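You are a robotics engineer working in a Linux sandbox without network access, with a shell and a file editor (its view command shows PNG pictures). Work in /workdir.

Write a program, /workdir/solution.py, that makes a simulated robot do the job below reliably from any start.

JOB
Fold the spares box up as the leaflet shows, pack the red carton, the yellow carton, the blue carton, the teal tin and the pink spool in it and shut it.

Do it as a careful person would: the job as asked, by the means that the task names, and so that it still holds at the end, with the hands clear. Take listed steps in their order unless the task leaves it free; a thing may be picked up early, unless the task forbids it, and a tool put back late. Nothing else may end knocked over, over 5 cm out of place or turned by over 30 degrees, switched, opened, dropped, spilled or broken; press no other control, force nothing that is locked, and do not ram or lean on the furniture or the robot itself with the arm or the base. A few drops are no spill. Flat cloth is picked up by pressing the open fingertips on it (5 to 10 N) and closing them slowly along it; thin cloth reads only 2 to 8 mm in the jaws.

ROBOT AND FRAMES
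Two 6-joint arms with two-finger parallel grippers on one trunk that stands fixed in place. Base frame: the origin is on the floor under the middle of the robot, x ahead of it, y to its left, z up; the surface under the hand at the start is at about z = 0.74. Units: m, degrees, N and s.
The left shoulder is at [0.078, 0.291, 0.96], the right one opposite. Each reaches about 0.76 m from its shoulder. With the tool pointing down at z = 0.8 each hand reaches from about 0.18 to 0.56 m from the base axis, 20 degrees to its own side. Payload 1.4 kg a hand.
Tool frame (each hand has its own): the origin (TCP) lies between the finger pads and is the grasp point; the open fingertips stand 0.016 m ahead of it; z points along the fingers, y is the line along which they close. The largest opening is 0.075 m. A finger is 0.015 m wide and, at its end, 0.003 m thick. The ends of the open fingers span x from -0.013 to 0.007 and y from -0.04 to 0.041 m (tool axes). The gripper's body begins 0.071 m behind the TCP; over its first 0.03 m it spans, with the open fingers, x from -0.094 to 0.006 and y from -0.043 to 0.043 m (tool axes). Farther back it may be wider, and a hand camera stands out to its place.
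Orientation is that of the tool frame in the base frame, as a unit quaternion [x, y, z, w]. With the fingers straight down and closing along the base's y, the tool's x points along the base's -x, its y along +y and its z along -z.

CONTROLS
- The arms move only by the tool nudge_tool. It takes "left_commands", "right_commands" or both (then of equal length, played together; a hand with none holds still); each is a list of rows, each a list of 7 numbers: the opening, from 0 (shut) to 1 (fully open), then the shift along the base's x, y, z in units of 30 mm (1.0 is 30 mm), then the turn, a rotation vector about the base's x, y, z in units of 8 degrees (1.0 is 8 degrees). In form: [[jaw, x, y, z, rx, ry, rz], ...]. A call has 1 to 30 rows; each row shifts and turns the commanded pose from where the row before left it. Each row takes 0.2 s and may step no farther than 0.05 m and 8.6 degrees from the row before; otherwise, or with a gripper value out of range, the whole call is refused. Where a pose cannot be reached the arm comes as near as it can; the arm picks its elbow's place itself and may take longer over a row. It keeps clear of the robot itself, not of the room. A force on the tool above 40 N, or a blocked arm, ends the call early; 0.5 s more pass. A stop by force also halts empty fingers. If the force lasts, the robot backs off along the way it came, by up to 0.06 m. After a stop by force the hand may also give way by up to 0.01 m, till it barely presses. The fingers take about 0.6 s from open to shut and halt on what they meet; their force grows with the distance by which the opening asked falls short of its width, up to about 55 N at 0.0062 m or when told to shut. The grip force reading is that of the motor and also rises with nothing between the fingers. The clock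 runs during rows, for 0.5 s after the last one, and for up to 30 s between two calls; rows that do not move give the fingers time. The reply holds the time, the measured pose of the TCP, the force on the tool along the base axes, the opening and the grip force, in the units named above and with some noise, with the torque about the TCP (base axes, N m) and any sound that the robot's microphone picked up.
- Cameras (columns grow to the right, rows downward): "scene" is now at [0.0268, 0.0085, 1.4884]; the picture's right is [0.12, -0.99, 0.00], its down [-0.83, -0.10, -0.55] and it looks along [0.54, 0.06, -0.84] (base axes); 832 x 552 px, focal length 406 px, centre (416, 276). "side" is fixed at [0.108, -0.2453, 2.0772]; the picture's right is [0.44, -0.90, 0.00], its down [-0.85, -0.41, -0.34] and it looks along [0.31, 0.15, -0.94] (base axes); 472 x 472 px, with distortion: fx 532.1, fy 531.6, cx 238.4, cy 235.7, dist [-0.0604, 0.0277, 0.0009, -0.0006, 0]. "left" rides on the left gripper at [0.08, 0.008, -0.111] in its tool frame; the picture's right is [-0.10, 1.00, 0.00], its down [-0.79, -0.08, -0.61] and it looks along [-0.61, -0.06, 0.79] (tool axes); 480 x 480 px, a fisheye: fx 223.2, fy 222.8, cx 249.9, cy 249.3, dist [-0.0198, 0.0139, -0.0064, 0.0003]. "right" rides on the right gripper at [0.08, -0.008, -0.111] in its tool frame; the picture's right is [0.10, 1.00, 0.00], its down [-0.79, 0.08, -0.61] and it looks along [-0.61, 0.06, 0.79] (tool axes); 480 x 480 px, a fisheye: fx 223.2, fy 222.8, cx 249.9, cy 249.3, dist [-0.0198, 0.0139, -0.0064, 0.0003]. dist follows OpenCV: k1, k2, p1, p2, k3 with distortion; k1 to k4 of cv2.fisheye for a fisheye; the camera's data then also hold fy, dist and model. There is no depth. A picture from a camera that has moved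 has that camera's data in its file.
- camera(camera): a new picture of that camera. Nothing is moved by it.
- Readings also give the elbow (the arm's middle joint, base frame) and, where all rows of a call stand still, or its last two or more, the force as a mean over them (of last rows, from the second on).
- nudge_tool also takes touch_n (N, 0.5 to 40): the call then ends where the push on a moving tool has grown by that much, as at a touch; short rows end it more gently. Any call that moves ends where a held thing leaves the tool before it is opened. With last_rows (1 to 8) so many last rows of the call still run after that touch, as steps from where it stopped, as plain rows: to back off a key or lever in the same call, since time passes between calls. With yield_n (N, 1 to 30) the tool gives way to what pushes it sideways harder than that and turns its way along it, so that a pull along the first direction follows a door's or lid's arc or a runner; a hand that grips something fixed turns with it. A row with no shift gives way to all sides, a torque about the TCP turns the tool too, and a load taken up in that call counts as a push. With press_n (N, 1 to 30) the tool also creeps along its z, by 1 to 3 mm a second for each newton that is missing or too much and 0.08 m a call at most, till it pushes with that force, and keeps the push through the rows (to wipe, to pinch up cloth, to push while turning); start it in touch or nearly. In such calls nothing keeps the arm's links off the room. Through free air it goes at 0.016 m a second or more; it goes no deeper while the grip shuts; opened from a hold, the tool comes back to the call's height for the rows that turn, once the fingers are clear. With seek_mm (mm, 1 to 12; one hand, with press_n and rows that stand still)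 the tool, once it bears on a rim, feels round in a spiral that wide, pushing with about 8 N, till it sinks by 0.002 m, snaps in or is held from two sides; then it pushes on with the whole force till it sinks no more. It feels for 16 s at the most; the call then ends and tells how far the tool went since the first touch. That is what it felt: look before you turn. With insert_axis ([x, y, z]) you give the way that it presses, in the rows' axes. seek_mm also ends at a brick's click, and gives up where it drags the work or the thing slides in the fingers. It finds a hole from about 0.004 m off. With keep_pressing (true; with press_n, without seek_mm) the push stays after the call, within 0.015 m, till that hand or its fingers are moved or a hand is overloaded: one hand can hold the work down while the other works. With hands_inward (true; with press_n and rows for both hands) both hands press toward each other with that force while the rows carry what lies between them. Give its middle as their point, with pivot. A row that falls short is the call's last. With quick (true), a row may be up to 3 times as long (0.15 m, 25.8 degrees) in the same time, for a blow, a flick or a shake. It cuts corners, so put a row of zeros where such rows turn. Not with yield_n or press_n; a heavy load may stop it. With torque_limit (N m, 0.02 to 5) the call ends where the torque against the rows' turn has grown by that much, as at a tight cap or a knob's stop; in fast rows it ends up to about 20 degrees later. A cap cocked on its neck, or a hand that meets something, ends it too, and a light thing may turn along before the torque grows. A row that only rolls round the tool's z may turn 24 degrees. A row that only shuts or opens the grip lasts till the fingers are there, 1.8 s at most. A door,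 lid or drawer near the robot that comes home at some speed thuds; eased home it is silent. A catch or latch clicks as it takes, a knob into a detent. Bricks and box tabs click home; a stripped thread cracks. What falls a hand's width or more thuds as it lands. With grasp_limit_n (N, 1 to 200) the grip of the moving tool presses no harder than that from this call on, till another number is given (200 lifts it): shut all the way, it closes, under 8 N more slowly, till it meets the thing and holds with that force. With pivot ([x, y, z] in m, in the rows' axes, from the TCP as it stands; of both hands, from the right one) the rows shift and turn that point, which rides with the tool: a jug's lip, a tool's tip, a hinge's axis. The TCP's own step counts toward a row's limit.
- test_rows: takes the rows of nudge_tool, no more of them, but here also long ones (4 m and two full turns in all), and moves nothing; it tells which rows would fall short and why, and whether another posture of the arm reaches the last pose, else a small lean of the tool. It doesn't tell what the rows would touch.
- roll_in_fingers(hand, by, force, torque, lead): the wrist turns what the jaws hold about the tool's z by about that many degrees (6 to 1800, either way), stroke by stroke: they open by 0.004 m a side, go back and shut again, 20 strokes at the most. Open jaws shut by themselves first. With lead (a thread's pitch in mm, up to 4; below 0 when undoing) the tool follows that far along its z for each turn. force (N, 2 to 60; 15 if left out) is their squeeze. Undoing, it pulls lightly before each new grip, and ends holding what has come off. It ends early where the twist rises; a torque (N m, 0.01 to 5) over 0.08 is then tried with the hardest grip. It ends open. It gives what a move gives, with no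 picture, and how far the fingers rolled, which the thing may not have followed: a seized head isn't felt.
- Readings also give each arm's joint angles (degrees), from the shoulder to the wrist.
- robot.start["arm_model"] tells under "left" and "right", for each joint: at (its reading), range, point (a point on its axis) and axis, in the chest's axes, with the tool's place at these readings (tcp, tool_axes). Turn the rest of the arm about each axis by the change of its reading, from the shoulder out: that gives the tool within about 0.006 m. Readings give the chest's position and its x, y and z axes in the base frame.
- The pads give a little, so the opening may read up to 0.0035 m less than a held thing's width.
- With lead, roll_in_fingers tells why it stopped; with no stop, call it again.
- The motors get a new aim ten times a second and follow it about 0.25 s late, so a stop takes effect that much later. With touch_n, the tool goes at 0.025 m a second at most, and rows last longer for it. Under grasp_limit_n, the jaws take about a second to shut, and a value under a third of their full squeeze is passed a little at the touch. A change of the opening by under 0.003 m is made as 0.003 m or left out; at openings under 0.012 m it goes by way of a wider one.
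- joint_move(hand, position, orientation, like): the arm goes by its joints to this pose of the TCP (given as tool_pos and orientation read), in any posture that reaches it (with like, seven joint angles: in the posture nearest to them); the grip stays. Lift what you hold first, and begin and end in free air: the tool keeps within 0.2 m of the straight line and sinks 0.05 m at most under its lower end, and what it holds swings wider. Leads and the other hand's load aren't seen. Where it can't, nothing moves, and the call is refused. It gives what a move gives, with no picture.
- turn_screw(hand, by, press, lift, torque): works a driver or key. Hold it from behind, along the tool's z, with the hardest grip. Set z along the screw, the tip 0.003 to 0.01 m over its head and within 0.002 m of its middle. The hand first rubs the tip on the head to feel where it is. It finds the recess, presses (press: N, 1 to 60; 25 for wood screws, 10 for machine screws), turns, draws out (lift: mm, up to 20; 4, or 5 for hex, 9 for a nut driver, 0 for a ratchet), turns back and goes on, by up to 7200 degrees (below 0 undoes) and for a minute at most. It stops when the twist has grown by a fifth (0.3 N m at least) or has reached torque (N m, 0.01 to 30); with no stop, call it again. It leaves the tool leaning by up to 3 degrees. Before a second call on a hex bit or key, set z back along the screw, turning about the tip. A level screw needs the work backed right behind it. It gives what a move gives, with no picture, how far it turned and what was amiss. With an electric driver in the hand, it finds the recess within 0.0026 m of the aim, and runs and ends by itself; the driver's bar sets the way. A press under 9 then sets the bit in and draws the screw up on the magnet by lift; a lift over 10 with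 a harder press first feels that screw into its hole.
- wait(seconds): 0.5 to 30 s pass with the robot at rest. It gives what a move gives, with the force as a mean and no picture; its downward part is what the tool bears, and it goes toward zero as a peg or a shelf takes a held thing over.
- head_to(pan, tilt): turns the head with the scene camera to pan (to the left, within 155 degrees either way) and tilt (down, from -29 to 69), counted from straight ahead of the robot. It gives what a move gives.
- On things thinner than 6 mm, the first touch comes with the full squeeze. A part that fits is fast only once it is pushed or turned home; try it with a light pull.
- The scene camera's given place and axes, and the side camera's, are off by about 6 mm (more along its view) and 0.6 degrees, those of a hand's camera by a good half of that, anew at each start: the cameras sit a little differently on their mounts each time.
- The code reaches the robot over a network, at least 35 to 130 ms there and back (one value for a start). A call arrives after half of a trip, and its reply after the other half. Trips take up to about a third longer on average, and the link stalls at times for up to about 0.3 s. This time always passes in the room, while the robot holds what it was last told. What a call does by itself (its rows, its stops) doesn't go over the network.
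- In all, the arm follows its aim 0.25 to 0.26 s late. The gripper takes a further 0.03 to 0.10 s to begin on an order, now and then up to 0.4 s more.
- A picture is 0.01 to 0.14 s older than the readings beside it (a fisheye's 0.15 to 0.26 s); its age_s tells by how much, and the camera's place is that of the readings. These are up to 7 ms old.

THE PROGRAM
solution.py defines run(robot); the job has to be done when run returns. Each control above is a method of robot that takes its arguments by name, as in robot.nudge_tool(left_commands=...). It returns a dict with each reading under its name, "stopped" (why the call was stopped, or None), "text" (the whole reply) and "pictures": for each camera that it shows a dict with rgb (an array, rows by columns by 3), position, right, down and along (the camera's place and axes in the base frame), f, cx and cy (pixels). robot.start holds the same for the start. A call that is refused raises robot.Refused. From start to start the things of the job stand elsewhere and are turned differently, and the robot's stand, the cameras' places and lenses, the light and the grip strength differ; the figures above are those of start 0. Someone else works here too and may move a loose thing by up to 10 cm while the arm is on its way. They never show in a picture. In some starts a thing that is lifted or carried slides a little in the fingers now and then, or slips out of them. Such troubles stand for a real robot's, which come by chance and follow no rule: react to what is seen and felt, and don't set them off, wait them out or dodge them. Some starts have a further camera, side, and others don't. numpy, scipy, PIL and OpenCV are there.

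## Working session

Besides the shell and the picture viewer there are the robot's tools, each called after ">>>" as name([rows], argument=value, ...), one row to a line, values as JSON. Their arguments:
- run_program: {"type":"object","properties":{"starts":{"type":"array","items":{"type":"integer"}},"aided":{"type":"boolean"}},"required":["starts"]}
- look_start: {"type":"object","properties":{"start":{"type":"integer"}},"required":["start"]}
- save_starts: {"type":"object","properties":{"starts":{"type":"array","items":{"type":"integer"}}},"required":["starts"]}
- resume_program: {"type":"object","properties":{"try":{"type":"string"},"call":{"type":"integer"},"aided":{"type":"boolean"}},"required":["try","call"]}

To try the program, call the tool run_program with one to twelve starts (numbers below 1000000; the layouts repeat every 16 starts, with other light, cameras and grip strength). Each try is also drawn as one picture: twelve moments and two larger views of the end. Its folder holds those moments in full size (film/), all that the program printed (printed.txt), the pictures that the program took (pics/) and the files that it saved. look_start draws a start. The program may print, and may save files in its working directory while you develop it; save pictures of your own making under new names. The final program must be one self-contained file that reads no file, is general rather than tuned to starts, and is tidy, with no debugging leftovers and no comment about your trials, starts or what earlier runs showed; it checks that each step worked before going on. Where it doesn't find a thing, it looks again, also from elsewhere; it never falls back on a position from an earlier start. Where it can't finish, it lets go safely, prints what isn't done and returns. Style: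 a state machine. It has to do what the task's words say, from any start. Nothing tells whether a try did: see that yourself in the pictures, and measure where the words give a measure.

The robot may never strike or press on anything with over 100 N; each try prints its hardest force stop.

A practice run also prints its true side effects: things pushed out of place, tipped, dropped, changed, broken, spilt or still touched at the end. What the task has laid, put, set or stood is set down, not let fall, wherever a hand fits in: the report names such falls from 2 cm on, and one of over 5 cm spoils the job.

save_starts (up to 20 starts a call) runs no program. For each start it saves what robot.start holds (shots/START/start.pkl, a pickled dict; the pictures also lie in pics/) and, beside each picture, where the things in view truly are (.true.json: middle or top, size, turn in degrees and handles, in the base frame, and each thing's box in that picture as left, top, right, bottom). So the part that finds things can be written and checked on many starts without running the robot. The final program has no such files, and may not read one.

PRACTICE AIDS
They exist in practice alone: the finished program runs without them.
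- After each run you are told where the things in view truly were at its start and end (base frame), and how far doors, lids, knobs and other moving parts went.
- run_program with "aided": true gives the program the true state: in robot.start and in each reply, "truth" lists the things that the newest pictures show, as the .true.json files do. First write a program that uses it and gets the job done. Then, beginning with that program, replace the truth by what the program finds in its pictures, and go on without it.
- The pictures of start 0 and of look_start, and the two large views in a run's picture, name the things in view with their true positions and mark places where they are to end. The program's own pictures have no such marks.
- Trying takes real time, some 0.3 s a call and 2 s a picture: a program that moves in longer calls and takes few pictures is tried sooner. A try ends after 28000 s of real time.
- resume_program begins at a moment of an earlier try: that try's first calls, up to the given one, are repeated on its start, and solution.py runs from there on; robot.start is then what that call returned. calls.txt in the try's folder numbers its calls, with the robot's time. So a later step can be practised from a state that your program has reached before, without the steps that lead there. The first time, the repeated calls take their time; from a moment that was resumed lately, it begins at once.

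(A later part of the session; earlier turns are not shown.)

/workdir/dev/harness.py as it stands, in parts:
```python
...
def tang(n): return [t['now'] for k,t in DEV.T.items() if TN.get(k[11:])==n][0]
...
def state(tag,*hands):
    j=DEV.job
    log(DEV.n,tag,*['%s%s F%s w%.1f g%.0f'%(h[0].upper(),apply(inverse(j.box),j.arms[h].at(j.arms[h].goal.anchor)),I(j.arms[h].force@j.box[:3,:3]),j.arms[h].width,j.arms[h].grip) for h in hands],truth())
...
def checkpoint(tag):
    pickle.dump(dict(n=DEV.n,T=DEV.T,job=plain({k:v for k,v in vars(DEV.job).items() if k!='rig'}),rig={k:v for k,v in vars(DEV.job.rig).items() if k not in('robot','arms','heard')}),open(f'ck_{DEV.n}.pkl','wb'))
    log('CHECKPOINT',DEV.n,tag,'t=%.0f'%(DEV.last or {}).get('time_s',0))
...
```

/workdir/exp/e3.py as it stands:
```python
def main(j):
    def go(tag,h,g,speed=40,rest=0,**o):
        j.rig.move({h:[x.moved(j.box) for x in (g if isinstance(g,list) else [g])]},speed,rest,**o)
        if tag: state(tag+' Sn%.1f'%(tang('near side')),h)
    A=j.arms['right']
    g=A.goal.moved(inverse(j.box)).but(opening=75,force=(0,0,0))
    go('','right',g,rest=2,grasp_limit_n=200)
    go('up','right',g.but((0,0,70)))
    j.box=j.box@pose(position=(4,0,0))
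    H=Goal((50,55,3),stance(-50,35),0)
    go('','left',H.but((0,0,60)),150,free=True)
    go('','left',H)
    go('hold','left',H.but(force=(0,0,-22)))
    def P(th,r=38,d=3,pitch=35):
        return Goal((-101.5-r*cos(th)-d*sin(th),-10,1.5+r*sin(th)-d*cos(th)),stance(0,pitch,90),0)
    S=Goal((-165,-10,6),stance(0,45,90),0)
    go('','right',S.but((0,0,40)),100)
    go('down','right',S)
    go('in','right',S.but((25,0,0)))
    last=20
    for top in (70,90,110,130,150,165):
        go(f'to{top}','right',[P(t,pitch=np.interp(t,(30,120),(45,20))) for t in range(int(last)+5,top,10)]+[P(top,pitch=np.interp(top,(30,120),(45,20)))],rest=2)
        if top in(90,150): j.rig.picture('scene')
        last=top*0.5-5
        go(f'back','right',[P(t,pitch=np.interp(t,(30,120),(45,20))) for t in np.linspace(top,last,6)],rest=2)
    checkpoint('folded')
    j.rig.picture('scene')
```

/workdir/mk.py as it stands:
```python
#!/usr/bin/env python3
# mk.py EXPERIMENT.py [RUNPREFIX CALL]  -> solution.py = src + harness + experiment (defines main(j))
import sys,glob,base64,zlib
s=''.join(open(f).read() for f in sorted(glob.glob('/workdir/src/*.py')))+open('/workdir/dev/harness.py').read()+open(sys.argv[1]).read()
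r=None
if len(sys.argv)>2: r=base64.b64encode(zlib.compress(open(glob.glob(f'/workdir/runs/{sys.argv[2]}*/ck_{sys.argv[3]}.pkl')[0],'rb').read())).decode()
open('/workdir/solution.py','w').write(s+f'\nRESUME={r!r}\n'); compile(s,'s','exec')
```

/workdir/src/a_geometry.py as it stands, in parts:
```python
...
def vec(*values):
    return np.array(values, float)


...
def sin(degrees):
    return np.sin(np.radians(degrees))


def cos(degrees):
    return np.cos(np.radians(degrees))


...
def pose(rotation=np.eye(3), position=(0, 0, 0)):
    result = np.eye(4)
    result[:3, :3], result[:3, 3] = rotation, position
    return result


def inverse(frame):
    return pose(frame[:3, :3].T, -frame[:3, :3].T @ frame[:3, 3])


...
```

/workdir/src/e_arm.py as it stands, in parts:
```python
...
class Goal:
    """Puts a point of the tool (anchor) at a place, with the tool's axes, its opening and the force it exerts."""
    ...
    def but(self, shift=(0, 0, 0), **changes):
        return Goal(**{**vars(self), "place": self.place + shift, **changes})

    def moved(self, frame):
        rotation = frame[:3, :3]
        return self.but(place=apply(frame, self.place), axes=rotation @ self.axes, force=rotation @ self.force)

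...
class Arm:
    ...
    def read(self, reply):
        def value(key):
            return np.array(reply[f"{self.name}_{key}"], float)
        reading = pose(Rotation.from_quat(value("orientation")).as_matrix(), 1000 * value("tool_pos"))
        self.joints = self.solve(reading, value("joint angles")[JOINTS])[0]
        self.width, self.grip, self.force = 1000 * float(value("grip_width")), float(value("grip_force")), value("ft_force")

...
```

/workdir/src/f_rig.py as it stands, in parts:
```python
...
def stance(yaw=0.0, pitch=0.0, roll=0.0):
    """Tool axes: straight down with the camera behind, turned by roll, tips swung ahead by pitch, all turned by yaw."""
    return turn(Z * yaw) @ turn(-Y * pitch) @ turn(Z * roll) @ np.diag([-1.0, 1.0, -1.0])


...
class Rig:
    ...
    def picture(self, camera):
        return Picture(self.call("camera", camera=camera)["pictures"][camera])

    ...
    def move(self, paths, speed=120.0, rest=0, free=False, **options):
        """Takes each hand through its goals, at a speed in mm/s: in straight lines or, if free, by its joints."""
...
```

>>> resume_program(try="012_start11", call=69, aided=true)

```text
start 11: the program ran to its end; ended at 140 s after 3 calls; force stops 0; side effects: none; picture: runs/013_start11/film.png
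truly, at the start (base frame, m): spares box middle [0.439, -0.161, 0.741], turned -179.0 degrees; red carton middle [0.283, 0.11, 0.751], turned -91.0 degrees; spares box inside top [0.439, -0.163, 0.743], turned -179.0 degrees; yellow carton middle [0.372, 0.09, 0.751], turned -105.0 degrees; blue carton middle [0.527, 0.086, 0.751], turned -97.0 degrees; teal tin middle [0.365, 0.164, 0.751], turned -97.0 degrees; pink spool middle [0.477, 0.172, 0.748], turned -100.0 degrees; spares box right side middle [0.313, -0.163, 0.741], turned to 0.0 degrees (shut 90.0, open 0.0); spares box right back ear middle [0.316, -0.279, 0.741], turned to 0.0 degrees (shut 90.0, open 0.0); spares box right front ear middle [0.311, -0.046, 0.741], turned to -0.0 degrees (shut 90.0, open 0.0); spares box back wall middle [0.442, -0.277, 0.741], turned to -0.0 degrees (shut 90.0, open 0.0); spares box front wall middle [0.437, -0.045, 0.741], turned to -0.0 degrees (shut 90.0, open 0.0); spares box wall top middle [0.437, -0.017, 0.741], turned to -0.0 degrees (shut 90.0, open 0.0); spares box inner wall middle [0.436, 0.011, 0.741], turned to 0.0 degrees (shut 90.0, open 0.0); spares box left side middle [0.566, -0.159, 0.741], turned to 0.0 degrees (shut 90.0, open 0.0); spares box left back ear middle [0.568, -0.274, 0.741], turned to 0.0 degrees (shut 90.0, open 0.0)
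truly, at the end (base frame, m): spares box middle [0.446, -0.162, 0.741], turned -180.0 degrees; red carton middle [0.283, 0.11, 0.751], turned -91.0 degrees; spares box inside top [0.446, -0.163, 0.743], turned -180.0 degrees; yellow carton middle [0.372, 0.09, 0.751], turned -105.0 degrees; blue carton middle [0.527, 0.086, 0.751], turned -97.0 degrees; teal tin middle [0.365, 0.164, 0.751], turned -97.0 degrees; pink spool middle [0.477, 0.172, 0.748], turned -100.0 degrees; spares box right side middle [0.321, -0.162, 0.752], turned to 24.1 degrees (shut 90.0, open 0.0); spares box left front ear middle [0.571, -0.043, 0.742], turned to 0.1 degrees (shut 90.0, open 0.0); spares box wall top middle [0.445, -0.017, 0.742], turned to -0.0 degrees (shut 90.0, open 0.0); spares box inner wall middle [0.445, 0.01, 0.742], turned to -0.0 degrees (shut 90.0, open 0.0); spares box front wall middle [0.445, -0.045, 0.742], turned to 0.1 degrees (shut 90.0, open 0.0); spares box right front ear middle [0.321, -0.045, 0.752], turned to 0.0 degrees (shut 90.0, open 0.0); spares box right back ear middle [0.322, -0.278, 0.751], turned to 0.0 degrees (shut 90.0, open 0.0); spares box back wall middle [0.446, -0.278, 0.741], turned to -0.0 degrees (shut 90.0, open 0.0); spares box left side middle [0.572, -0.161, 0.742], turned to 0.0 degrees (shut 90.0, open 0.0)
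truly, parts that move: spares box right side turns from 90 (shut) to 0 (open) degrees: 0 at the start, 0 to 51.5 on the way, 24.1 at the end; spares box right back ear turns from 90 (shut) to 0 (open) degrees: 0 at the start, 0 to 0 on the way, 0 at the end; spares box right front ear turns from 90 (shut) to 0 (open) degrees: -0 at the start, -0 to -0 on the way, 0 at the end; spares box back wall turns from 90 (shut) to 0 (open) degrees: -0 at the start, -0 to -0 on the way, -0 at the end; spares box front wall turns from 90 (shut) to 0 (open) degrees: -0 at the start, -0 to 0.1 on the way, 0.1 at the end; spares box wall top turns from 90 (shut) to 0 (open) degrees: -0 at the start, -0 to -0 on the way, -0 at the end; spares box inner wall turns from 90 (shut) to 0 (open) degrees: 0 at the start, 0 to 0 on the way, -0 at the end; spares box left side turns from 90 (shut) to 0 (open) degrees: 0 at the start, 0 to 0 on the way, 0 at the end
```

```bash
cd /workdir && ./lg; tail -3 runs/012*/calls.txt | cut -c1-200
```

```text
== 013_start11
71 up Sn24.1 R[-85.    4.7  64.5] F[0 1 -1] w75.0 g0 Sn=24 box[446 -162 0] 0
   ! 72 ['left hand out of reach, approached as far as the arm can: row 19 (row 19: the arm would meet the other arm; short by 0.021 m and 2.0 degrees)']
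^^^^^^^^^^^^^^^^^^^
  File "solution.py", line 802, in go
    j.rig.move({h:[x.moved(j.box) for x in (g if isinstance(g,list) else [g])]},speed,rest,**o)
    ~~~~~~~~~~^^^^^^^^^^^^^^^^^^^^^^^^^^^^^^^^^^^^^^^^^^^^^^^^^^^^^^^^^^^^^^^^^^^^^^^^^^^^^^^^^
  File "solution.py", line 650, in move
    return self.play({hand: track + track[-1:] * rest for hand, track in tracks.items()}, options)
           ~~~~~~~~~^^^^^^^^^^^^^^^^^^^^^^^^^^^^^^^^^^^^^^^^^^^^^^^^^^^^^^^^^^^^^^^^^^^^^^^^^^^^^^
  File "solution.py", line 775, in play
    r=_play(self,tracks,options)
  File "solution.py", line 676, in play
    raise Trouble("a hand fell short of its way")
<run_path>.Trouble: a hand fell short of its way

72 135.4 s nudge_tool
73 166.0 s wait
74 196.6 s wait
```

```bash
cd /workdir && python3 - <<'EOF'
s=open('exp/e3.py').read()
s=s.replace("""    j.box=j.box@pose(position=(4,0,0))
    H=Goal((50,55,3),stance(-50,35),0)""","""    j.box=j.box@pose(position=(7,0,0))
    go('','right',Goal((-165,-40,60),stance(0,45,90),0),150)
    H=Goal((50,70,3),stance(-50,35),0)""").replace("d*sin(th),-10,","d*sin(th),-30,").replace("(-165,-10,6)","(-165,-30,6)").replace("stance(-50,35),0)","stance(-50,35),60)").replace("(50,70,3)","(50,55,3)")
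open('exp/e3.py','w').write(s)
EOF
./mk.py exp/e3.py 012 69
```

```text
(no output)
```

>>> resume_program(try="012_start11", call=69, aided=true)

```text
start 11: the program ran to its end; ended at 151 s after 7 calls; force stops 0; side effects: spares is still touched; picture: runs/014_start11/film.png
truly, at the start (base frame, m): spares box middle [0.439, -0.161, 0.741], turned -179.0 degrees; red carton middle [0.283, 0.11, 0.751], turned -91.0 degrees; spares box inside top [0.439, -0.163, 0.743], turned -179.0 degrees; yellow carton middle [0.372, 0.09, 0.751], turned -105.0 degrees; blue carton middle [0.527, 0.086, 0.751], turned -97.0 degrees; teal tin middle [0.365, 0.164, 0.751], turned -97.0 degrees; pink spool middle [0.477, 0.172, 0.748], turned -100.0 degrees; spares box right side middle [0.313, -0.163, 0.741], turned to 0.0 degrees (shut 90.0, open 0.0); spares box right back ear middle [0.316, -0.279, 0.741], turned to 0.0 degrees (shut 90.0, open 0.0); spares box right front ear middle [0.311, -0.046, 0.741], turned to -0.0 degrees (shut 90.0, open 0.0); spares box back wall middle [0.442, -0.277, 0.741], turned to -0.0 degrees (shut 90.0, open 0.0); spares box front wall middle [0.437, -0.045, 0.741], turned to -0.0 degrees (shut 90.0, open 0.0); spares box wall top middle [0.437, -0.017, 0.741], turned to -0.0 degrees (shut 90.0, open 0.0); spares box inner wall middle [0.436, 0.011, 0.741], turned to 0.0 degrees (shut 90.0, open 0.0); spares box left side middle [0.566, -0.159, 0.741], turned to 0.0 degrees (shut 90.0, open 0.0); spares box left back ear middle [0.568, -0.274, 0.741], turned to 0.0 degrees (shut 90.0, open 0.0)
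truly, at the end (base frame, m): spares box middle [0.446, -0.162, 0.741], turned -180.0 degrees; red carton middle [0.283, 0.11, 0.751], turned -91.0 degrees; spares box inside top [0.446, -0.163, 0.743], turned -180.0 degrees; yellow carton middle [0.372, 0.09, 0.751], turned -105.0 degrees; blue carton middle [0.527, 0.086, 0.751], turned -97.0 degrees; teal tin middle [0.365, 0.164, 0.751], turned -97.0 degrees; pink spool middle [0.477, 0.172, 0.748], turned -100.0 degrees; spares box front wall middle [0.445, -0.045, 0.742], turned to 0.1 degrees (shut 90.0, open 0.0); spares box right side middle [0.321, -0.162, 0.752], turned to 24.1 degrees (shut 90.0, open 0.0); spares box wall top middle [0.445, -0.017, 0.742], turned to -0.0 degrees (shut 90.0, open 0.0); spares box left front ear middle [0.571, -0.043, 0.742], turned to 0.1 degrees (shut 90.0, open 0.0); spares box left side middle [0.572, -0.161, 0.742], turned to 0.0 degrees (shut 90.0, open 0.0); spares box right back ear middle [0.322, -0.278, 0.751], turned to 0.0 degrees (shut 90.0, open 0.0); spares box inner wall middle [0.445, 0.01, 0.742], turned to -0.0 degrees (shut 90.0, open 0.0); spares box right front ear middle [0.321, -0.045, 0.752], turned to 0.0 degrees (shut 90.0, open 0.0); spares box back wall middle [0.446, -0.278, 0.741], turned to 0.0 degrees (shut 90.0, open 0.0)
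truly, parts that move: spares box right side turns from 90 (shut) to 0 (open) degrees: 0 at the start, 0 to 51.5 on the way, 24.1 at the end; spares box right back ear turns from 90 (shut) to 0 (open) degrees: 0 at the start, 0 to 0 on the way, 0 at the end; spares box right front ear turns from 90 (shut) to 0 (open) degrees: -0 at the start, -0 to -0 on the way, 0 at the end; spares box back wall turns from 90 (shut) to 0 (open) degrees: -0 at the start, -0 to -0 on the way, 0 at the end; spares box front wall turns from 90 (shut) to 0 (open) degrees: -0 at the start, -0 to 0.1 on the way, 0.1 at the end; spares box wall top turns from 90 (shut) to 0 (open) degrees: -0 at the start, -0 to -0 on the way, -0 at the end; spares box inner wall turns from 90 (shut) to 0 (open) degrees: 0 at the start, 0 to 0 on the way, -0 at the end; spares box left side turns from 90 (shut) to 0 (open) degrees: 0 at the start, 0 to 0 on the way, 0 at the end
```

```bash
cd /workdir && ./lg
```

```text
== 014_start11
71 up Sn24.1 R[-85.    4.7  64.5] F[0 1 -1] w75.0 g0 Sn=24 box[446 -162 0] 0
75 hold Sn24.1 L[43.4 60.5 -1. ] F[-1 1 21] w60.0 g0 Sn=24 box[446 -162 0] 0
   ! 76 ["right hand out of reach, approached as far as the arm can: row 2 (row 2: the arm would meet the robot's body; short by 0.006 m and 0.0 degrees)"]
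^^^^^^^^^^^^^^^^^^^
  File "solution.py", line 802, in go
    j.rig.move({h:[x.moved(j.box) for x in (g if isinstance(g,list) else [g])]},speed,rest,**o)
    ~~~~~~~~~~^^^^^^^^^^^^^^^^^^^^^^^^^^^^^^^^^^^^^^^^^^^^^^^^^^^^^^^^^^^^^^^^^^^^^^^^^^^^^^^^^
  File "solution.py", line 650, in move
    return self.play({hand: track + track[-1:] * rest for hand, track in tracks.items()}, options)
           ~~~~~~~~~^^^^^^^^^^^^^^^^^^^^^^^^^^^^^^^^^^^^^^^^^^^^^^^^^^^^^^^^^^^^^^^^^^^^^^^^^^^^^^
  File "solution.py", line 775, in play
    r=_play(self,tracks,options)
  File "solution.py", line 676, in play
    raise Trouble("a hand fell short of its way")
<run_path>.Trouble: a hand fell short of its way
```

```bash
cd /workdir && python3 - <<'EOF'
s=open('exp/e3.py').read()
s=s.replace("stance(0,45,90)","stance(0,25,90)").replace("(45,20)","(25,15)").replace("S.but((25,0,0))","S.but((20,0,0))")
open('exp/e3.py','w').write(s)
EOF
./mk.py exp/e3.py 012 69
```

```text
(no output)
```

>>> resume_program(try="012_start11", call=69, aided=true)

```text
start 11: the program ran to its end; ended at 193 s after 24 calls; force stops 0; side effects: spares is still touched; picture: runs/015_start11/film.png
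truly, at the start (base frame, m): spares box middle [0.439, -0.161, 0.741], turned -179.0 degrees; red carton middle [0.283, 0.11, 0.751], turned -91.0 degrees; spares box inside top [0.439, -0.163, 0.743], turned -179.0 degrees; yellow carton middle [0.372, 0.09, 0.751], turned -105.0 degrees; blue carton middle [0.527, 0.086, 0.751], turned -97.0 degrees; teal tin middle [0.365, 0.164, 0.751], turned -97.0 degrees; pink spool middle [0.477, 0.172, 0.748], turned -100.0 degrees; spares box right side middle [0.313, -0.163, 0.741], turned to 0.0 degrees (shut 90.0, open 0.0); spares box right back ear middle [0.316, -0.279, 0.741], turned to 0.0 degrees (shut 90.0, open 0.0); spares box right front ear middle [0.311, -0.046, 0.741], turned to -0.0 degrees (shut 90.0, open 0.0); spares box back wall middle [0.442, -0.277, 0.741], turned to -0.0 degrees (shut 90.0, open 0.0); spares box front wall middle [0.437, -0.045, 0.741], turned to -0.0 degrees (shut 90.0, open 0.0); spares box wall top middle [0.437, -0.017, 0.741], turned to -0.0 degrees (shut 90.0, open 0.0); spares box inner wall middle [0.436, 0.011, 0.741], turned to 0.0 degrees (shut 90.0, open 0.0); spares box left side middle [0.566, -0.159, 0.741], turned to 0.0 degrees (shut 90.0, open 0.0); spares box left back ear middle [0.568, -0.274, 0.741], turned to 0.0 degrees (shut 90.0, open 0.0)
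truly, at the end (base frame, m): spares box middle [0.457, -0.165, 0.741], turned -175.0 degrees; red carton middle [0.283, 0.11, 0.751], turned -91.0 degrees; spares box inside top [0.458, -0.167, 0.743], turned -175.0 degrees; yellow carton middle [0.372, 0.09, 0.751], turned -105.0 degrees; blue carton middle [0.527, 0.086, 0.751], turned -97.0 degrees; teal tin middle [0.365, 0.164, 0.751], turned -97.0 degrees; pink spool middle [0.477, 0.172, 0.748], turned -100.0 degrees; spares box right side middle [0.334, -0.175, 0.752], turned to 25.1 degrees (shut 90.0, open 0.0); spares box front wall middle [0.448, -0.049, 0.742], turned to 0.1 degrees (shut 90.0, open 0.0); spares box wall top middle [0.446, -0.021, 0.742], turned to -0.0 degrees (shut 90.0, open 0.0); spares box left front ear middle [0.574, -0.038, 0.742], turned to 0.1 degrees (shut 90.0, open 0.0); spares box left side middle [0.583, -0.155, 0.742], turned to 0.0 degrees (shut 90.0, open 0.0); spares box right back ear middle [0.343, -0.29, 0.752], turned to 0.0 degrees (shut 90.0, open 0.0); spares box inner wall middle [0.444, 0.006, 0.742], turned to -0.0 degrees (shut 90.0, open 0.0); spares box right front ear middle [0.325, -0.058, 0.752], turned to 0.0 degrees (shut 90.0, open 0.0); spares box back wall middle [0.467, -0.281, 0.741], turned to 0.0 degrees (shut 90.0, open 0.0)
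truly, parts that move: spares box right side turns from 90 (shut) to 0 (open) degrees: 0 at the start, 0 to 51.5 on the way, 25.1 at the end; spares box right back ear turns from 90 (shut) to 0 (open) degrees: 0 at the start, 0 to 0 on the way, 0 at the end; spares box right front ear turns from 90 (shut) to 0 (open) degrees: -0 at the start, -0 to -0 on the way, 0 at the end; spares box back wall turns from 90 (shut) to 0 (open) degrees: -0 at the start, -0 to -0 on the way, 0 at the end; spares box front wall turns from 90 (shut) to 0 (open) degrees: -0 at the start, -0 to 0.1 on the way, 0.1 at the end; spares box wall top turns from 90 (shut) to 0 (open) degrees: -0 at the start, -0 to -0 on the way, -0 at the end; spares box inner wall turns from 90 (shut) to 0 (open) degrees: 0 at the start, 0 to 0 on the way, -0 at the end; spares box left side turns from 90 (shut) to 0 (open) degrees: 0 at the start, 0 to 0 on the way, 0 at the end
```

```bash
cd /workdir && ./lg
```

```text
== 015_start11
71 up Sn24.2 R[-85.5   5.1  64.7] F[-1 0 -1] w75.0 g0 Sn=24 box[446 -162 0] 0
75 hold Sn24.2 L[42.8 59.4 -1.2] F[0 2 22] w60.0 g0 Sn=24 box[446 -162 0] 0
77 down Sn24.2 R[-165.6  -28.1    6.4] F[-1 -2 2] w0.0 g43 Sn=24 box[446 -162 0] 0
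78 in Sn24.2 R[-146.7  -28.5    6.2] F[0 0 0] w0.0 g43 Sn=24 box[446 -162 0] 0
79 to70 Sn44.9 R[-138.1  -31.8   26.7] F[-3 0 -1] w0.0 g43 Sn=45 box[446 -162 0] 0
80 back Sn26.8 R[-146.4  -31.4   14.2] F[-2 0 1] w0.0 g43 Sn=27 box[446 -162 0] 0
81 to90 Sn48.3 R[-134.8  -34.8   29.1] F[-4 0 0] w0.0 g43 Sn=48 box[447 -163 0] 1
83 back Sn32.5 R[-142.9  -33.4   19.7] F[2 1 -2] w0.0 g42 Sn=32 box[447 -163 0] 1
84 to110 Sn45.1 R[-136.3  -36.4   28.3] F[-7 0 3] w0.0 g42 Sn=45 box[448 -163 0] 1
85 back Sn36.9 R[-140.3  -34.8   23.6] F[-1 0 -1] w0.0 g42 Sn=37 box[448 -163 0] 1
86 to130 Sn30.6 R[-138.7  -41.6   19.8] F[-8 0 4] w0.0 g42 Sn=31 box[452 -164 0] 3
87 back Sn35.9 R[-136.8  -38.    26.8] F[-1 -1 -2] w0.0 g43 Sn=36 box[452 -164 0] 3
88 to150 Sn12.2 R[-137.5  -45.8    9.7] F[-9 0 4] w0.0 g43 Sn=12 box[457 -165 0] 5
90 back Sn31.7 R[-132.1  -38.2   31. ] F[-1 0 -1] w0.0 g43 Sn=32 box[457 -165 0] 5
91 to165 Sn25.1 R[-68.1 -28.9  14.6] F[-1 -1 0] w0.0 g43 Sn=25 box[457 -165 0] 5
92 back Sn25.1 R[-114.5  -28.6   36.5] F[1 -1 0] w0.0 g43 Sn=25 box[457 -165 0] 5
CHECKPOINT 92 folded t=193
```

```bash
cd /workdir && python3 - <<'EOF'
s=open('exp/e3.py').read()
i=s.index("    def P(")
s=s[:i]+'''    def P(th,f=0,s=14,pitch=20):
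        n=vec(sin(th),0,cos(th)); d=vec(-cos(th),0,sin(th)); c=vec(-101.5,-20,1.5)
        if th<90-pitch: p=c+49.5*d-1.5*n+s*vec(sin(pitch),0,-cos(pitch))-4*vec(cos(pitch),0,sin(pitch))
        else: p=c+(49.5-s)*d-4*n
        return Goal(p,stance(0,pitch,90),0,force=f*n)
    S=P(22)
    go('','right',S.but((-10,0,40)),100)
    go('','right',S.but((-10,0,0)))
    go('in','right',S.but(force=(1.5,0,0)))
    last=25
    for top in (70,90,110,130,150,165):
        go(f'to{top}','right',[P(t,2+t/60) for t in list(range(int(last)+5,top,10))+[top]],rest=2)
        if top in(90,150): j.rig.picture('scene')
        last=tang('near side')*0.6-12
        go(f'back','right',[P(t,-1) for t in np.linspace(top,last,6)],rest=2)
    checkpoint('folded')
    j.rig.picture('scene')
'''
open('exp/e3.py','w').write(s)
EOF
./mk.py exp/e3.py 012 69
```

```text
(no output)
```

>>> resume_program(try="012_start11", call=69, aided=true)

```text
start 11: the program ran to its end; ended at 204 s after 24 calls; force stops 0; side effects: spares is still touched; picture: runs/016_start11/film.png
truly, at the start (base frame, m): spares box middle [0.439, -0.161, 0.741], turned -179.0 degrees; red carton middle [0.283, 0.11, 0.751], turned -91.0 degrees; spares box inside top [0.439, -0.163, 0.743], turned -179.0 degrees; yellow carton middle [0.372, 0.09, 0.751], turned -105.0 degrees; blue carton middle [0.527, 0.086, 0.751], turned -97.0 degrees; teal tin middle [0.365, 0.164, 0.751], turned -97.0 degrees; pink spool middle [0.477, 0.172, 0.748], turned -100.0 degrees; spares box right side middle [0.313, -0.163, 0.741], turned to 0.0 degrees (shut 90.0, open 0.0); spares box right back ear middle [0.316, -0.279, 0.741], turned to 0.0 degrees (shut 90.0, open 0.0); spares box right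 front ear middle [0.311, -0.046, 0.741], turned to -0.0 degrees (shut 90.0, open 0.0); spares box back wall middle [0.442, -0.277, 0.741], turned to -0.0 degrees (shut 90.0, open 0.0); spares box front wall middle [0.437, -0.045, 0.741], turned to -0.0 degrees (shut 90.0, open 0.0); spares box wall top middle [0.437, -0.017, 0.741], turned to -0.0 degrees (shut 90.0, open 0.0); spares box inner wall middle [0.436, 0.011, 0.741], turned to 0.0 degrees (shut 90.0, open 0.0); spares box left side middle [0.566, -0.159, 0.741], turned to 0.0 degrees (shut 90.0, open 0.0); spares box left back ear middle [0.568, -0.274, 0.741], turned to 0.0 degrees (shut 90.0, open 0.0)
truly, at the end (base frame, m): spares box middle [0.447, -0.163, 0.741], turned -179.0 degrees; red carton middle [0.283, 0.11, 0.751], turned -91.0 degrees; spares box inside top [0.447, -0.164, 0.743], turned -179.0 degrees; yellow carton middle [0.372, 0.09, 0.751], turned -105.0 degrees; blue carton middle [0.527, 0.086, 0.751], turned -97.0 degrees; teal tin middle [0.365, 0.164, 0.751], turned -97.0 degrees; pink spool middle [0.477, 0.172, 0.748], turned -100.0 degrees; spares box right side middle [0.332, -0.165, 0.762], turned to 55.2 degrees (shut 90.0, open 0.0); spares box front wall middle [0.445, -0.046, 0.742], turned to 0.1 degrees (shut 90.0, open 0.0); spares box wall top middle [0.445, -0.018, 0.742], turned to -0.0 degrees (shut 90.0, open 0.0); spares box left front ear middle [0.571, -0.043, 0.742], turned to 0.1 degrees (shut 90.0, open 0.0); spares box right back ear middle [0.334, -0.281, 0.762], turned to 0.0 degrees (shut 90.0, open 0.0); spares box left side middle [0.574, -0.16, 0.742], turned to 0.0 degrees (shut 90.0, open 0.0); spares box inner wall middle [0.444, 0.009, 0.742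], turned to -0.0 degrees (shut 90.0, open 0.0); spares box right front ear middle [0.33, -0.047, 0.762], turned to 0.0 degrees (shut 90.0, open 0.0); spares box back wall middle [0.45, -0.279, 0.741], turned to 0.0 degrees (shut 90.0, open 0.0)
truly, parts that move: spares box right side turns from 90 (shut) to 0 (open) degrees: 0 at the start, 0 to 93.1 on the way, 55.2 at the end; spares box right back ear turns from 90 (shut) to 0 (open) degrees: 0 at the start, 0 to 0 on the way, 0 at the end; spares box right front ear turns from 90 (shut) to 0 (open) degrees: -0 at the start, -0 to -0 on the way, 0 at the end; spares box back wall turns from 90 (shut) to 0 (open) degrees: -0 at the start, -0 to -0 on the way, 0 at the end; spares box front wall turns from 90 (shut) to 0 (open) degrees: -0 at the start, -0 to 0.1 on the way, 0.1 at the end; spares box wall top turns from 90 (shut) to 0 (open) degrees: -0 at the start, -0 to -0 on the way, -0 at the end; spares box inner wall turns from 90 (shut) to 0 (open) degrees: 0 at the start, 0 to 0 on the way, -0 at the end; spares box left side turns from 90 (shut) to 0 (open) degrees: 0 at the start, 0 to 0 on the way, 0 at the end
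```

```bash
cd /workdir && ./lg
```

```text
== 016_start11
71 up Sn24.1 R[-85.    4.7  64.5] F[0 1 -1] w75.0 g0 Sn=24 box[446 -162 0] 0
75 hold Sn24.1 L[43.9 59.7 -1. ] F[0 0 23] w60.0 g0 Sn=24 box[446 -162 0] 0
78 in Sn23.4 R[-146.9  -17.2    6. ] F[-4 1 2] w0.0 g43 Sn=23 box[446 -162 0] 0
79 to70 Sn58.7 R[-126.4  -19.2   29.3] F[-4 0 0] w0.0 g43 Sn=59 box[446 -162 0] 1
80 back Sn28.7 R[-151.9  -20.4    3.6] F[-1 0 1] w0.0 g43 Sn=29 box[446 -162 0] 1
81 to90 Sn78.1 R[-111.   -19.9   34.4] F[-5 0 0] w0.0 g43 Sn=78 box[447 -162 0] 1
83 back Sn39.5 R[-147.6  -21.1   11.7] F[1 0 0] w0.0 g43 Sn=40 box[447 -162 0] 1
84 to110 Sn84.1 R[-105.9  -21.1   30.8] F[-6 0 0] w0.0 g43 Sn=84 box[447 -162 0] 1
85 back Sn44.3 R[-146.3  -22.1   13.9] F[0 0 0] w0.0 g43 Sn=44 box[447 -162 0] 1
86 to130 Sn86.6 R[-104.3  -23.8   21.5] F[-5 0 1] w0.0 g43 Sn=87 box[447 -162 0] 1
87 back Sn47.2 R[-145.5  -21.1   15.4] F[0 0 1] w0.0 g43 Sn=47 box[447 -162 0] 1
88 to150 Sn90.8 R[-103.2  -25.9   10.7] F[-5 -1 0] w0.0 g44 Sn=91 box[447 -162 0] 1
90 back Sn49.6 R[-144.   -21.3   16.1] F[0 0 0] w0.0 g43 Sn=50 box[447 -162 0] 1
91 to165 Sn93.1 R[-103.4  -27.8    2.7] F[-6 0 6] w0.0 g43 Sn=93 box[447 -162 0] 1
92 back Sn55.2 R[-143.1  -21.5   17.1] F[1 0 0] w0.0 g44 Sn=55 box[447 -163 0] 1
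CHECKPOINT 92 folded t=203
```

```bash
cd /workdir && python3 - <<'EOF'
s=open('exp/e3.py').read()
i=s.index("    last=25")
s=s[:i]+'''    last=25
    for top in (90,105,120,135,150,165):
        go(f'to{top}','right',[P(t,2+t/18) for t in list(range(int(last)+5,top,10))+[top]],rest=2)
        if top in(90,150): j.rig.picture('scene')
        if tang('near side')<top-15:
            go('more','right',P(tang('near side')+10,15),rest=2)
        a=tang('near side'); last=a*0.6-12
        go(f'back','right',[P(t,f) for t,f in zip(np.linspace(a,last,6),(6,4,2,0,-1,-1))],rest=2)
        if a<top-15: break
    checkpoint('folded')
    j.rig.picture('scene')
'''
open('exp/e3.py','w').write(s)
EOF
./mk.py exp/e3.py 012 69
```

```text
(no output)
```

>>> resume_program(try="012_start11", call=69, aided=true)

```text
start 11: the program ran to its end; ended at 184 s after 18 calls; force stops 0; side effects: spares is still touched; spares right side is still touched; picture: runs/017_start11/film.png
truly, at the start (base frame, m): spares box middle [0.439, -0.161, 0.741], turned -179.0 degrees; red carton middle [0.283, 0.11, 0.751], turned -91.0 degrees; spares box inside top [0.439, -0.163, 0.743], turned -179.0 degrees; yellow carton middle [0.372, 0.09, 0.751], turned -105.0 degrees; blue carton middle [0.527, 0.086, 0.751], turned -97.0 degrees; teal tin middle [0.365, 0.164, 0.751], turned -97.0 degrees; pink spool middle [0.477, 0.172, 0.748], turned -100.0 degrees; spares box right side middle [0.313, -0.163, 0.741], turned to 0.0 degrees (shut 90.0, open 0.0); spares box right back ear middle [0.316, -0.279, 0.741], turned to 0.0 degrees (shut 90.0, open 0.0); spares box right front ear middle [0.311, -0.046, 0.741], turned to -0.0 degrees (shut 90.0, open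 0.0); spares box back wall middle [0.442, -0.277, 0.741], turned to -0.0 degrees (shut 90.0, open 0.0); spares box front wall middle [0.437, -0.045, 0.741], turned to -0.0 degrees (shut 90.0, open 0.0); spares box wall top middle [0.437, -0.017, 0.741], turned to -0.0 degrees (shut 90.0, open 0.0); spares box inner wall middle [0.436, 0.011, 0.741], turned to 0.0 degrees (shut 90.0, open 0.0); spares box left side middle [0.566, -0.159, 0.741], turned to 0.0 degrees (shut 90.0, open 0.0); spares box left back ear middle [0.568, -0.274, 0.741], turned to 0.0 degrees (shut 90.0, open 0.0)
truly, at the end (base frame, m): spares box middle [0.446, -0.162, 0.741], turned -179.0 degrees; red carton middle [0.283, 0.11, 0.751], turned -91.0 degrees; spares box inside top [0.446, -0.164, 0.743], turned -179.0 degrees; yellow carton middle [0.372, 0.09, 0.751], turned -105.0 degrees; blue carton middle [0.527, 0.086, 0.751], turned -97.0 degrees; teal tin middle [0.365, 0.164, 0.751], turned -97.0 degrees; pink spool middle [0.477, 0.172, 0.748], turned -100.0 degrees; spares box right side middle [0.321, -0.164, 0.747], turned to 14.0 degrees (shut 90.0, open 0.0); spares box front wall middle [0.445, -0.046, 0.742], turned to 0.1 degrees (shut 90.0, open 0.0); spares box wall top middle [0.445, -0.018, 0.742], turned to -0.0 degrees (shut 90.0, open 0.0); spares box left front ear middle [0.571, -0.043, 0.742], turned to 0.1 degrees (shut 90.0, open 0.0); spares box left side middle [0.573, -0.16, 0.742], turned to 0.0 degrees (shut 90.0, open 0.0); spares box right back ear middle [0.323, -0.279, 0.747], turned to 0.0 degrees (shut 90.0, open 0.0); spares box inner wall middle [0.444, 0.009, 0.742], turned to -0.0 degrees (shut 90.0, open 0.0); spares box right front ear middle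 [0.32, -0.046, 0.747], turned to 0.0 degrees (shut 90.0, open 0.0); spares box back wall middle [0.448, -0.278, 0.741], turned to 0.0 degrees (shut 90.0, open 0.0)
truly, parts that move: spares box right side turns from 90 (shut) to 0 (open) degrees: 0 at the start, 0 to 118.1 on the way, 14 at the end; spares box right back ear turns from 90 (shut) to 0 (open) degrees: 0 at the start, 0 to 0 on the way, 0 at the end; spares box right front ear turns from 90 (shut) to 0 (open) degrees: -0 at the start, -0 to -0 on the way, 0 at the end; spares box back wall turns from 90 (shut) to 0 (open) degrees: -0 at the start, -0 to -0 on the way, 0 at the end; spares box front wall turns from 90 (shut) to 0 (open) degrees: -0 at the start, -0 to 0.1 on the way, 0.1 at the end; spares box wall top turns from 90 (shut) to 0 (open) degrees: -0 at the start, -0 to -0 on the way, -0 at the end; spares box inner wall turns from 90 (shut) to 0 (open) degrees: 0 at the start, 0 to 0 on the way, -0 at the end; spares box left side turns from 90 (shut) to 0 (open) degrees: 0 at the start, 0 to 0 on the way, 0 at the end
```

```bash
cd /workdir && ./lg; python3 dev/mont.py s520
```

```text
== 017_start11
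71 up Sn24.1 R[-84.8   4.3  64.1] F[-1 0 -1] w75.0 g0 Sn=24 box[446 -162 0] 0
75 hold Sn24.1 L[43.9 60.3 -1.1] F[-1 2 22] w60.0 g0 Sn=24 box[445 -162 0] 0
78 in Sn23.0 R[-146.9  -17.     5.7] F[-4 2 0] w0.0 g42 Sn=23 box[446 -162 0] 0
79 to90 Sn92.0 R[-101.6  -18.1   38.7] F[-6 -1 -2] w0.0 g43 Sn=92 box[446 -162 0] 1
81 back Sn47.3 R[-144.1  -21.4   18. ] F[0 1 2] w0.0 g43 Sn=47 box[446 -162 0] 1
82 to105 Sn118.1 R[-82.8 -15.8  42.4] F[-5 -1 1] w0.0 g43 Sn=118 box[446 -162 0] 1
83 back Sn63.6 R[-135.3  -23.1   24.9] F[1 0 0] w0.0 g43 Sn=64 box[446 -162 0] 1
84 to120 Sn63.6 R[-51.6  -4.6  50.6] F[-2 0 1] w0.0 g43 Sn=64 box[446 -162 0] 1
85 more Sn63.6 R[-21.2  11.3 102.1] F[1 1 0] w0.0 g43 Sn=64 box[446 -162 0] 1
86 back Sn14.0 R[-134.4  -13.2   13.5] F[1 1 2] w0.0 g43 Sn=14 box[446 -162 0] 1
CHECKPOINT 86 folded t=183
```

View /tmp/a.png

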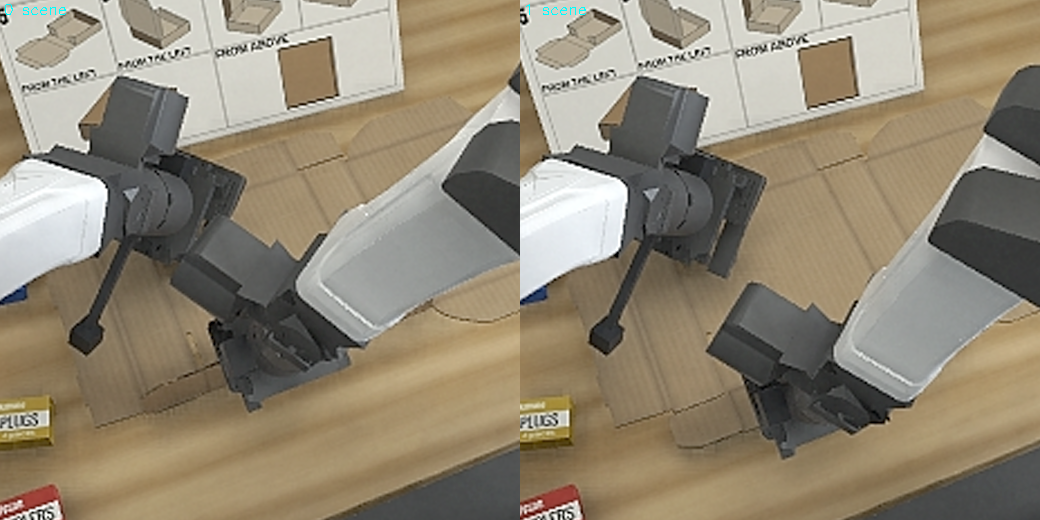

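```bash
cd /workdir
cat > exp/e4.py <<'EOF'
def main(j):
    def go(tag,h,g,speed=40,rest=0,**o):
        j.rig.move({h:[x.moved(j.box) for x in (g if isinstance(g,list) else [g])]},speed,rest,**o)
        if tag: state(tag+' Sn%.1f'%(tang('near side')),h)
    A=j.arms['right']
    g=A.goal.moved(inverse(j.box)).but(force=(0,0,0))
    go('up','right',[g.but((-10,0,20)),g.but((-10,0,50))],rest=2)
    def P(th,f=0,s=14,pitch=20):
        pitch=np.interp(th,(70,120),(20,0)); s=np.interp(th,(70,120),(18,16))
        n=vec(sin(th),0,cos(th)); d=vec(-cos(th),0,sin(th)); c=vec(-101.5,-30,1.5)
        if th<90-pitch: p=c+49.5*d-1.5*n+s*vec(sin(pitch),0,-cos(pitch))-4*vec(cos(pitch),0,sin(pitch))
        else: p=c+(49.5-s)*d-4*n
        return Goal(p,stance(0,pitch,90),0,force=f*n)
    last=tang('near side')
    S=P(last)
    go('','right',S.but((-10,0,0)))
    for top in (135,150,165,180):
        go(f'to{top}','right',[P(t,min((t-last)/7,1+t/22)) for t in list(range(int(last)+5,top,10))+[top]],rest=2)
        if top==180:
            go('more','right',P(180,20),rest=2)
            j.rig.picture('right')
        a=tang('near side'); last=a*0.6-12
        go(f'back','right',[P(t,f) for t,f in zip(np.linspace(a,last,6),(7,5,3,1,-1,-1))],rest=2)
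        if a<top-25: break
    checkpoint('folded')
    j.rig.picture('right')
EOF
./mk.py exp/e4.py 017 86
```

```text
(no output)
```

>>> resume_program(try="017_start11", call=86, aided=true)

```text
start 11: the program ran to its end; ended at 235 s after 14 calls; force stops 0; side effects: spares is still touched; picture: runs/018_start11/film.png
truly, at the start (base frame, m): spares box middle [0.439, -0.161, 0.741], turned -179.0 degrees; red carton middle [0.283, 0.11, 0.751], turned -91.0 degrees; spares box inside top [0.439, -0.163, 0.743], turned -179.0 degrees; yellow carton middle [0.372, 0.09, 0.751], turned -105.0 degrees; blue carton middle [0.527, 0.086, 0.751], turned -97.0 degrees; teal tin middle [0.365, 0.164, 0.751], turned -97.0 degrees; pink spool middle [0.477, 0.172, 0.748], turned -100.0 degrees; spares box right side middle [0.313, -0.163, 0.741], turned to 0.0 degrees (shut 90.0, open 0.0); spares box right back ear middle [0.316, -0.279, 0.741], turned to 0.0 degrees (shut 90.0, open 0.0); spares box right front ear middle [0.311, -0.046, 0.741], turned to -0.0 degrees (shut 90.0, open 0.0); spares box back wall middle [0.442, -0.277, 0.741], turned to -0.0 degrees (shut 90.0, open 0.0); spares box front wall middle [0.437, -0.045, 0.741], turned to -0.0 degrees (shut 90.0, open 0.0); spares box wall top middle [0.437, -0.017, 0.741], turned to -0.0 degrees (shut 90.0, open 0.0); spares box inner wall middle [0.436, 0.011, 0.741], turned to 0.0 degrees (shut 90.0, open 0.0); spares box left side middle [0.566, -0.159, 0.741], turned to 0.0 degrees (shut 90.0, open 0.0); spares box left back ear middle [0.568, -0.274, 0.741], turned to 0.0 degrees (shut 90.0, open 0.0)
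truly, at the end (base frame, m): spares box middle [0.447, -0.162, 0.741], turned -179.0 degrees; red carton middle [0.283, 0.11, 0.751], turned -91.0 degrees; spares box inside top [0.447, -0.164, 0.743], turned -179.0 degrees; yellow carton middle [0.372, 0.09, 0.751], turned -105.0 degrees; blue carton middle [0.527, 0.086, 0.751], turned -97.0 degrees; teal tin middle [0.365, 0.164, 0.751], turned -97.0 degrees; pink spool middle [0.477, 0.172, 0.748], turned -100.0 degrees; spares box right side middle [0.347, -0.163, 0.766], turned to 93.3 degrees (shut 90.0, open 0.0); spares box front wall middle [0.445, -0.046, 0.742], turned to 0.1 degrees (shut 90.0, open 0.0); spares box right back ear middle [0.33, -0.273, 0.767], turned to -40.8 degrees (shut 90.0, open 0.0); spares box wall top middle [0.445, -0.018, 0.742], turned to -0.0 degrees (shut 90.0, open 0.0); spares box left front ear middle [0.571, -0.043, 0.742], turned to 0.1 degrees (shut 90.0, open 0.0); spares box left side middle [0.573, -0.16, 0.742], turned to 0.0 degrees (shut 90.0, open 0.0); spares box inner wall middle [0.444, 0.009, 0.742], turned to -0.0 degrees (shut 90.0, open 0.0); spares box right front ear middle [0.326, -0.053, 0.767], turned to -40.8 degrees (shut 90.0, open 0.0); spares box back wall middle [0.448, -0.278, 0.741], turned to 0.0 degrees (shut 90.0, open 0.0)
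truly, parts that move: spares box right side turns from 90 (shut) to 0 (open) degrees: 0 at the start, 0 to 161 on the way, 93.3 at the end; spares box right back ear turns from 90 (shut) to 0 (open) degrees: 0 at the start, -78.4 to 0 on the way, -40.8 at the end; spares box right front ear turns from 90 (shut) to 0 (open) degrees: -0 at the start, -78.4 to -0 on the way, -40.8 at the end; spares box back wall turns from 90 (shut) to 0 (open) degrees: -0 at the start, -0 to -0 on the way, 0 at the end; spares box front wall turns from 90 (shut) to 0 (open) degrees: -0 at the start, -0 to 0.1 on the way, 0.1 at the end; spares box wall top turns from 90 (shut) to 0 (open) degrees: -0 at the start, -0 to -0 on the way, -0 at the end; spares box inner wall turns from 90 (shut) to 0 (open) degrees: 0 at the start, 0 to 0 on the way, -0 at the end; spares box left side turns from 90 (shut) to 0 (open) degrees: 0 at the start, 0 to 0 on the way, 0 at the end
```

```bash
cd /workdir && ./lg; python3 dev/mont.py s520
```

```text
== 018_start11
87 up Sn36.4 R[-157.2  -20.8   56. ] F[0 -1 0] w0.0 g43 Sn=36 box[446 -162 0] 1
90 to135 Sn134.5 R[-80.2 -28.7  27.3] F[-5 0 4] w0.0 g43 Sn=134 box[446 -162 0] 1
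91 back Sn73.0 R[-127.1  -33.6   25.1] F[0 0 -2] w0.0 g43 Sn=73 box[446 -162 0] 1
92 to150 Sn141.3 R[-69.5 -25.7  29.7] F[-6 0 8] w0.0 g42 BEn=-14 FEn=-14 Sn=141 box[447 -162 0] 1
93 back Sn79.5 R[-123.8  -33.7   26.8] F[0 0 0] w0.0 g43 BEn=-1 FEn=-1 Sn=80 box[447 -162 0] 1
   ! 94 ['the right forearm leant on something, up to 9 N']
94 to165 Sn144.4 R[-68.6 -25.6  26.8] F[-5 0 12] w0.0 g42 BEn=-22 FEn=-22 Sn=144 box[447 -162 0] 1
   ! 95 ['the right forearm leant on something, up to 7 N']
95 back Sn83.4 R[-122.7  -33.1   27.6] F[0 0 0] w0.0 g43 BEn=-8 FEn=-8 Sn=83 box[447 -162 0] 1
   ! 96 ['the right forearm leant on something, up to 9 N']
96 to180 Sn152.5 R[-65.5 -25.   20.8] F[-4 -1 16] w0.0 g43 BEn=-47 FEn=-47 Sn=152 box[447 -162 0] 1
   ! 97 ['the right forearm leant on something, up to 8 N']
97 more Sn161.0 R[-63.4 -24.7  14.1] F[-3 0 22] w0.0 g43 BEn=-78 FEn=-78 Sn=161 box[447 -162 0] 1
   ! 99 ['the right forearm leant on something, up to 7 N']
99 back Sn93.3 R[-117.   -32.6   29.2] F[1 0 0] w0.0 g42 BEn=-41 FEn=-41 Sn=93 box[447 -162 0] 1
CHECKPOINT 99 folded t=235
```

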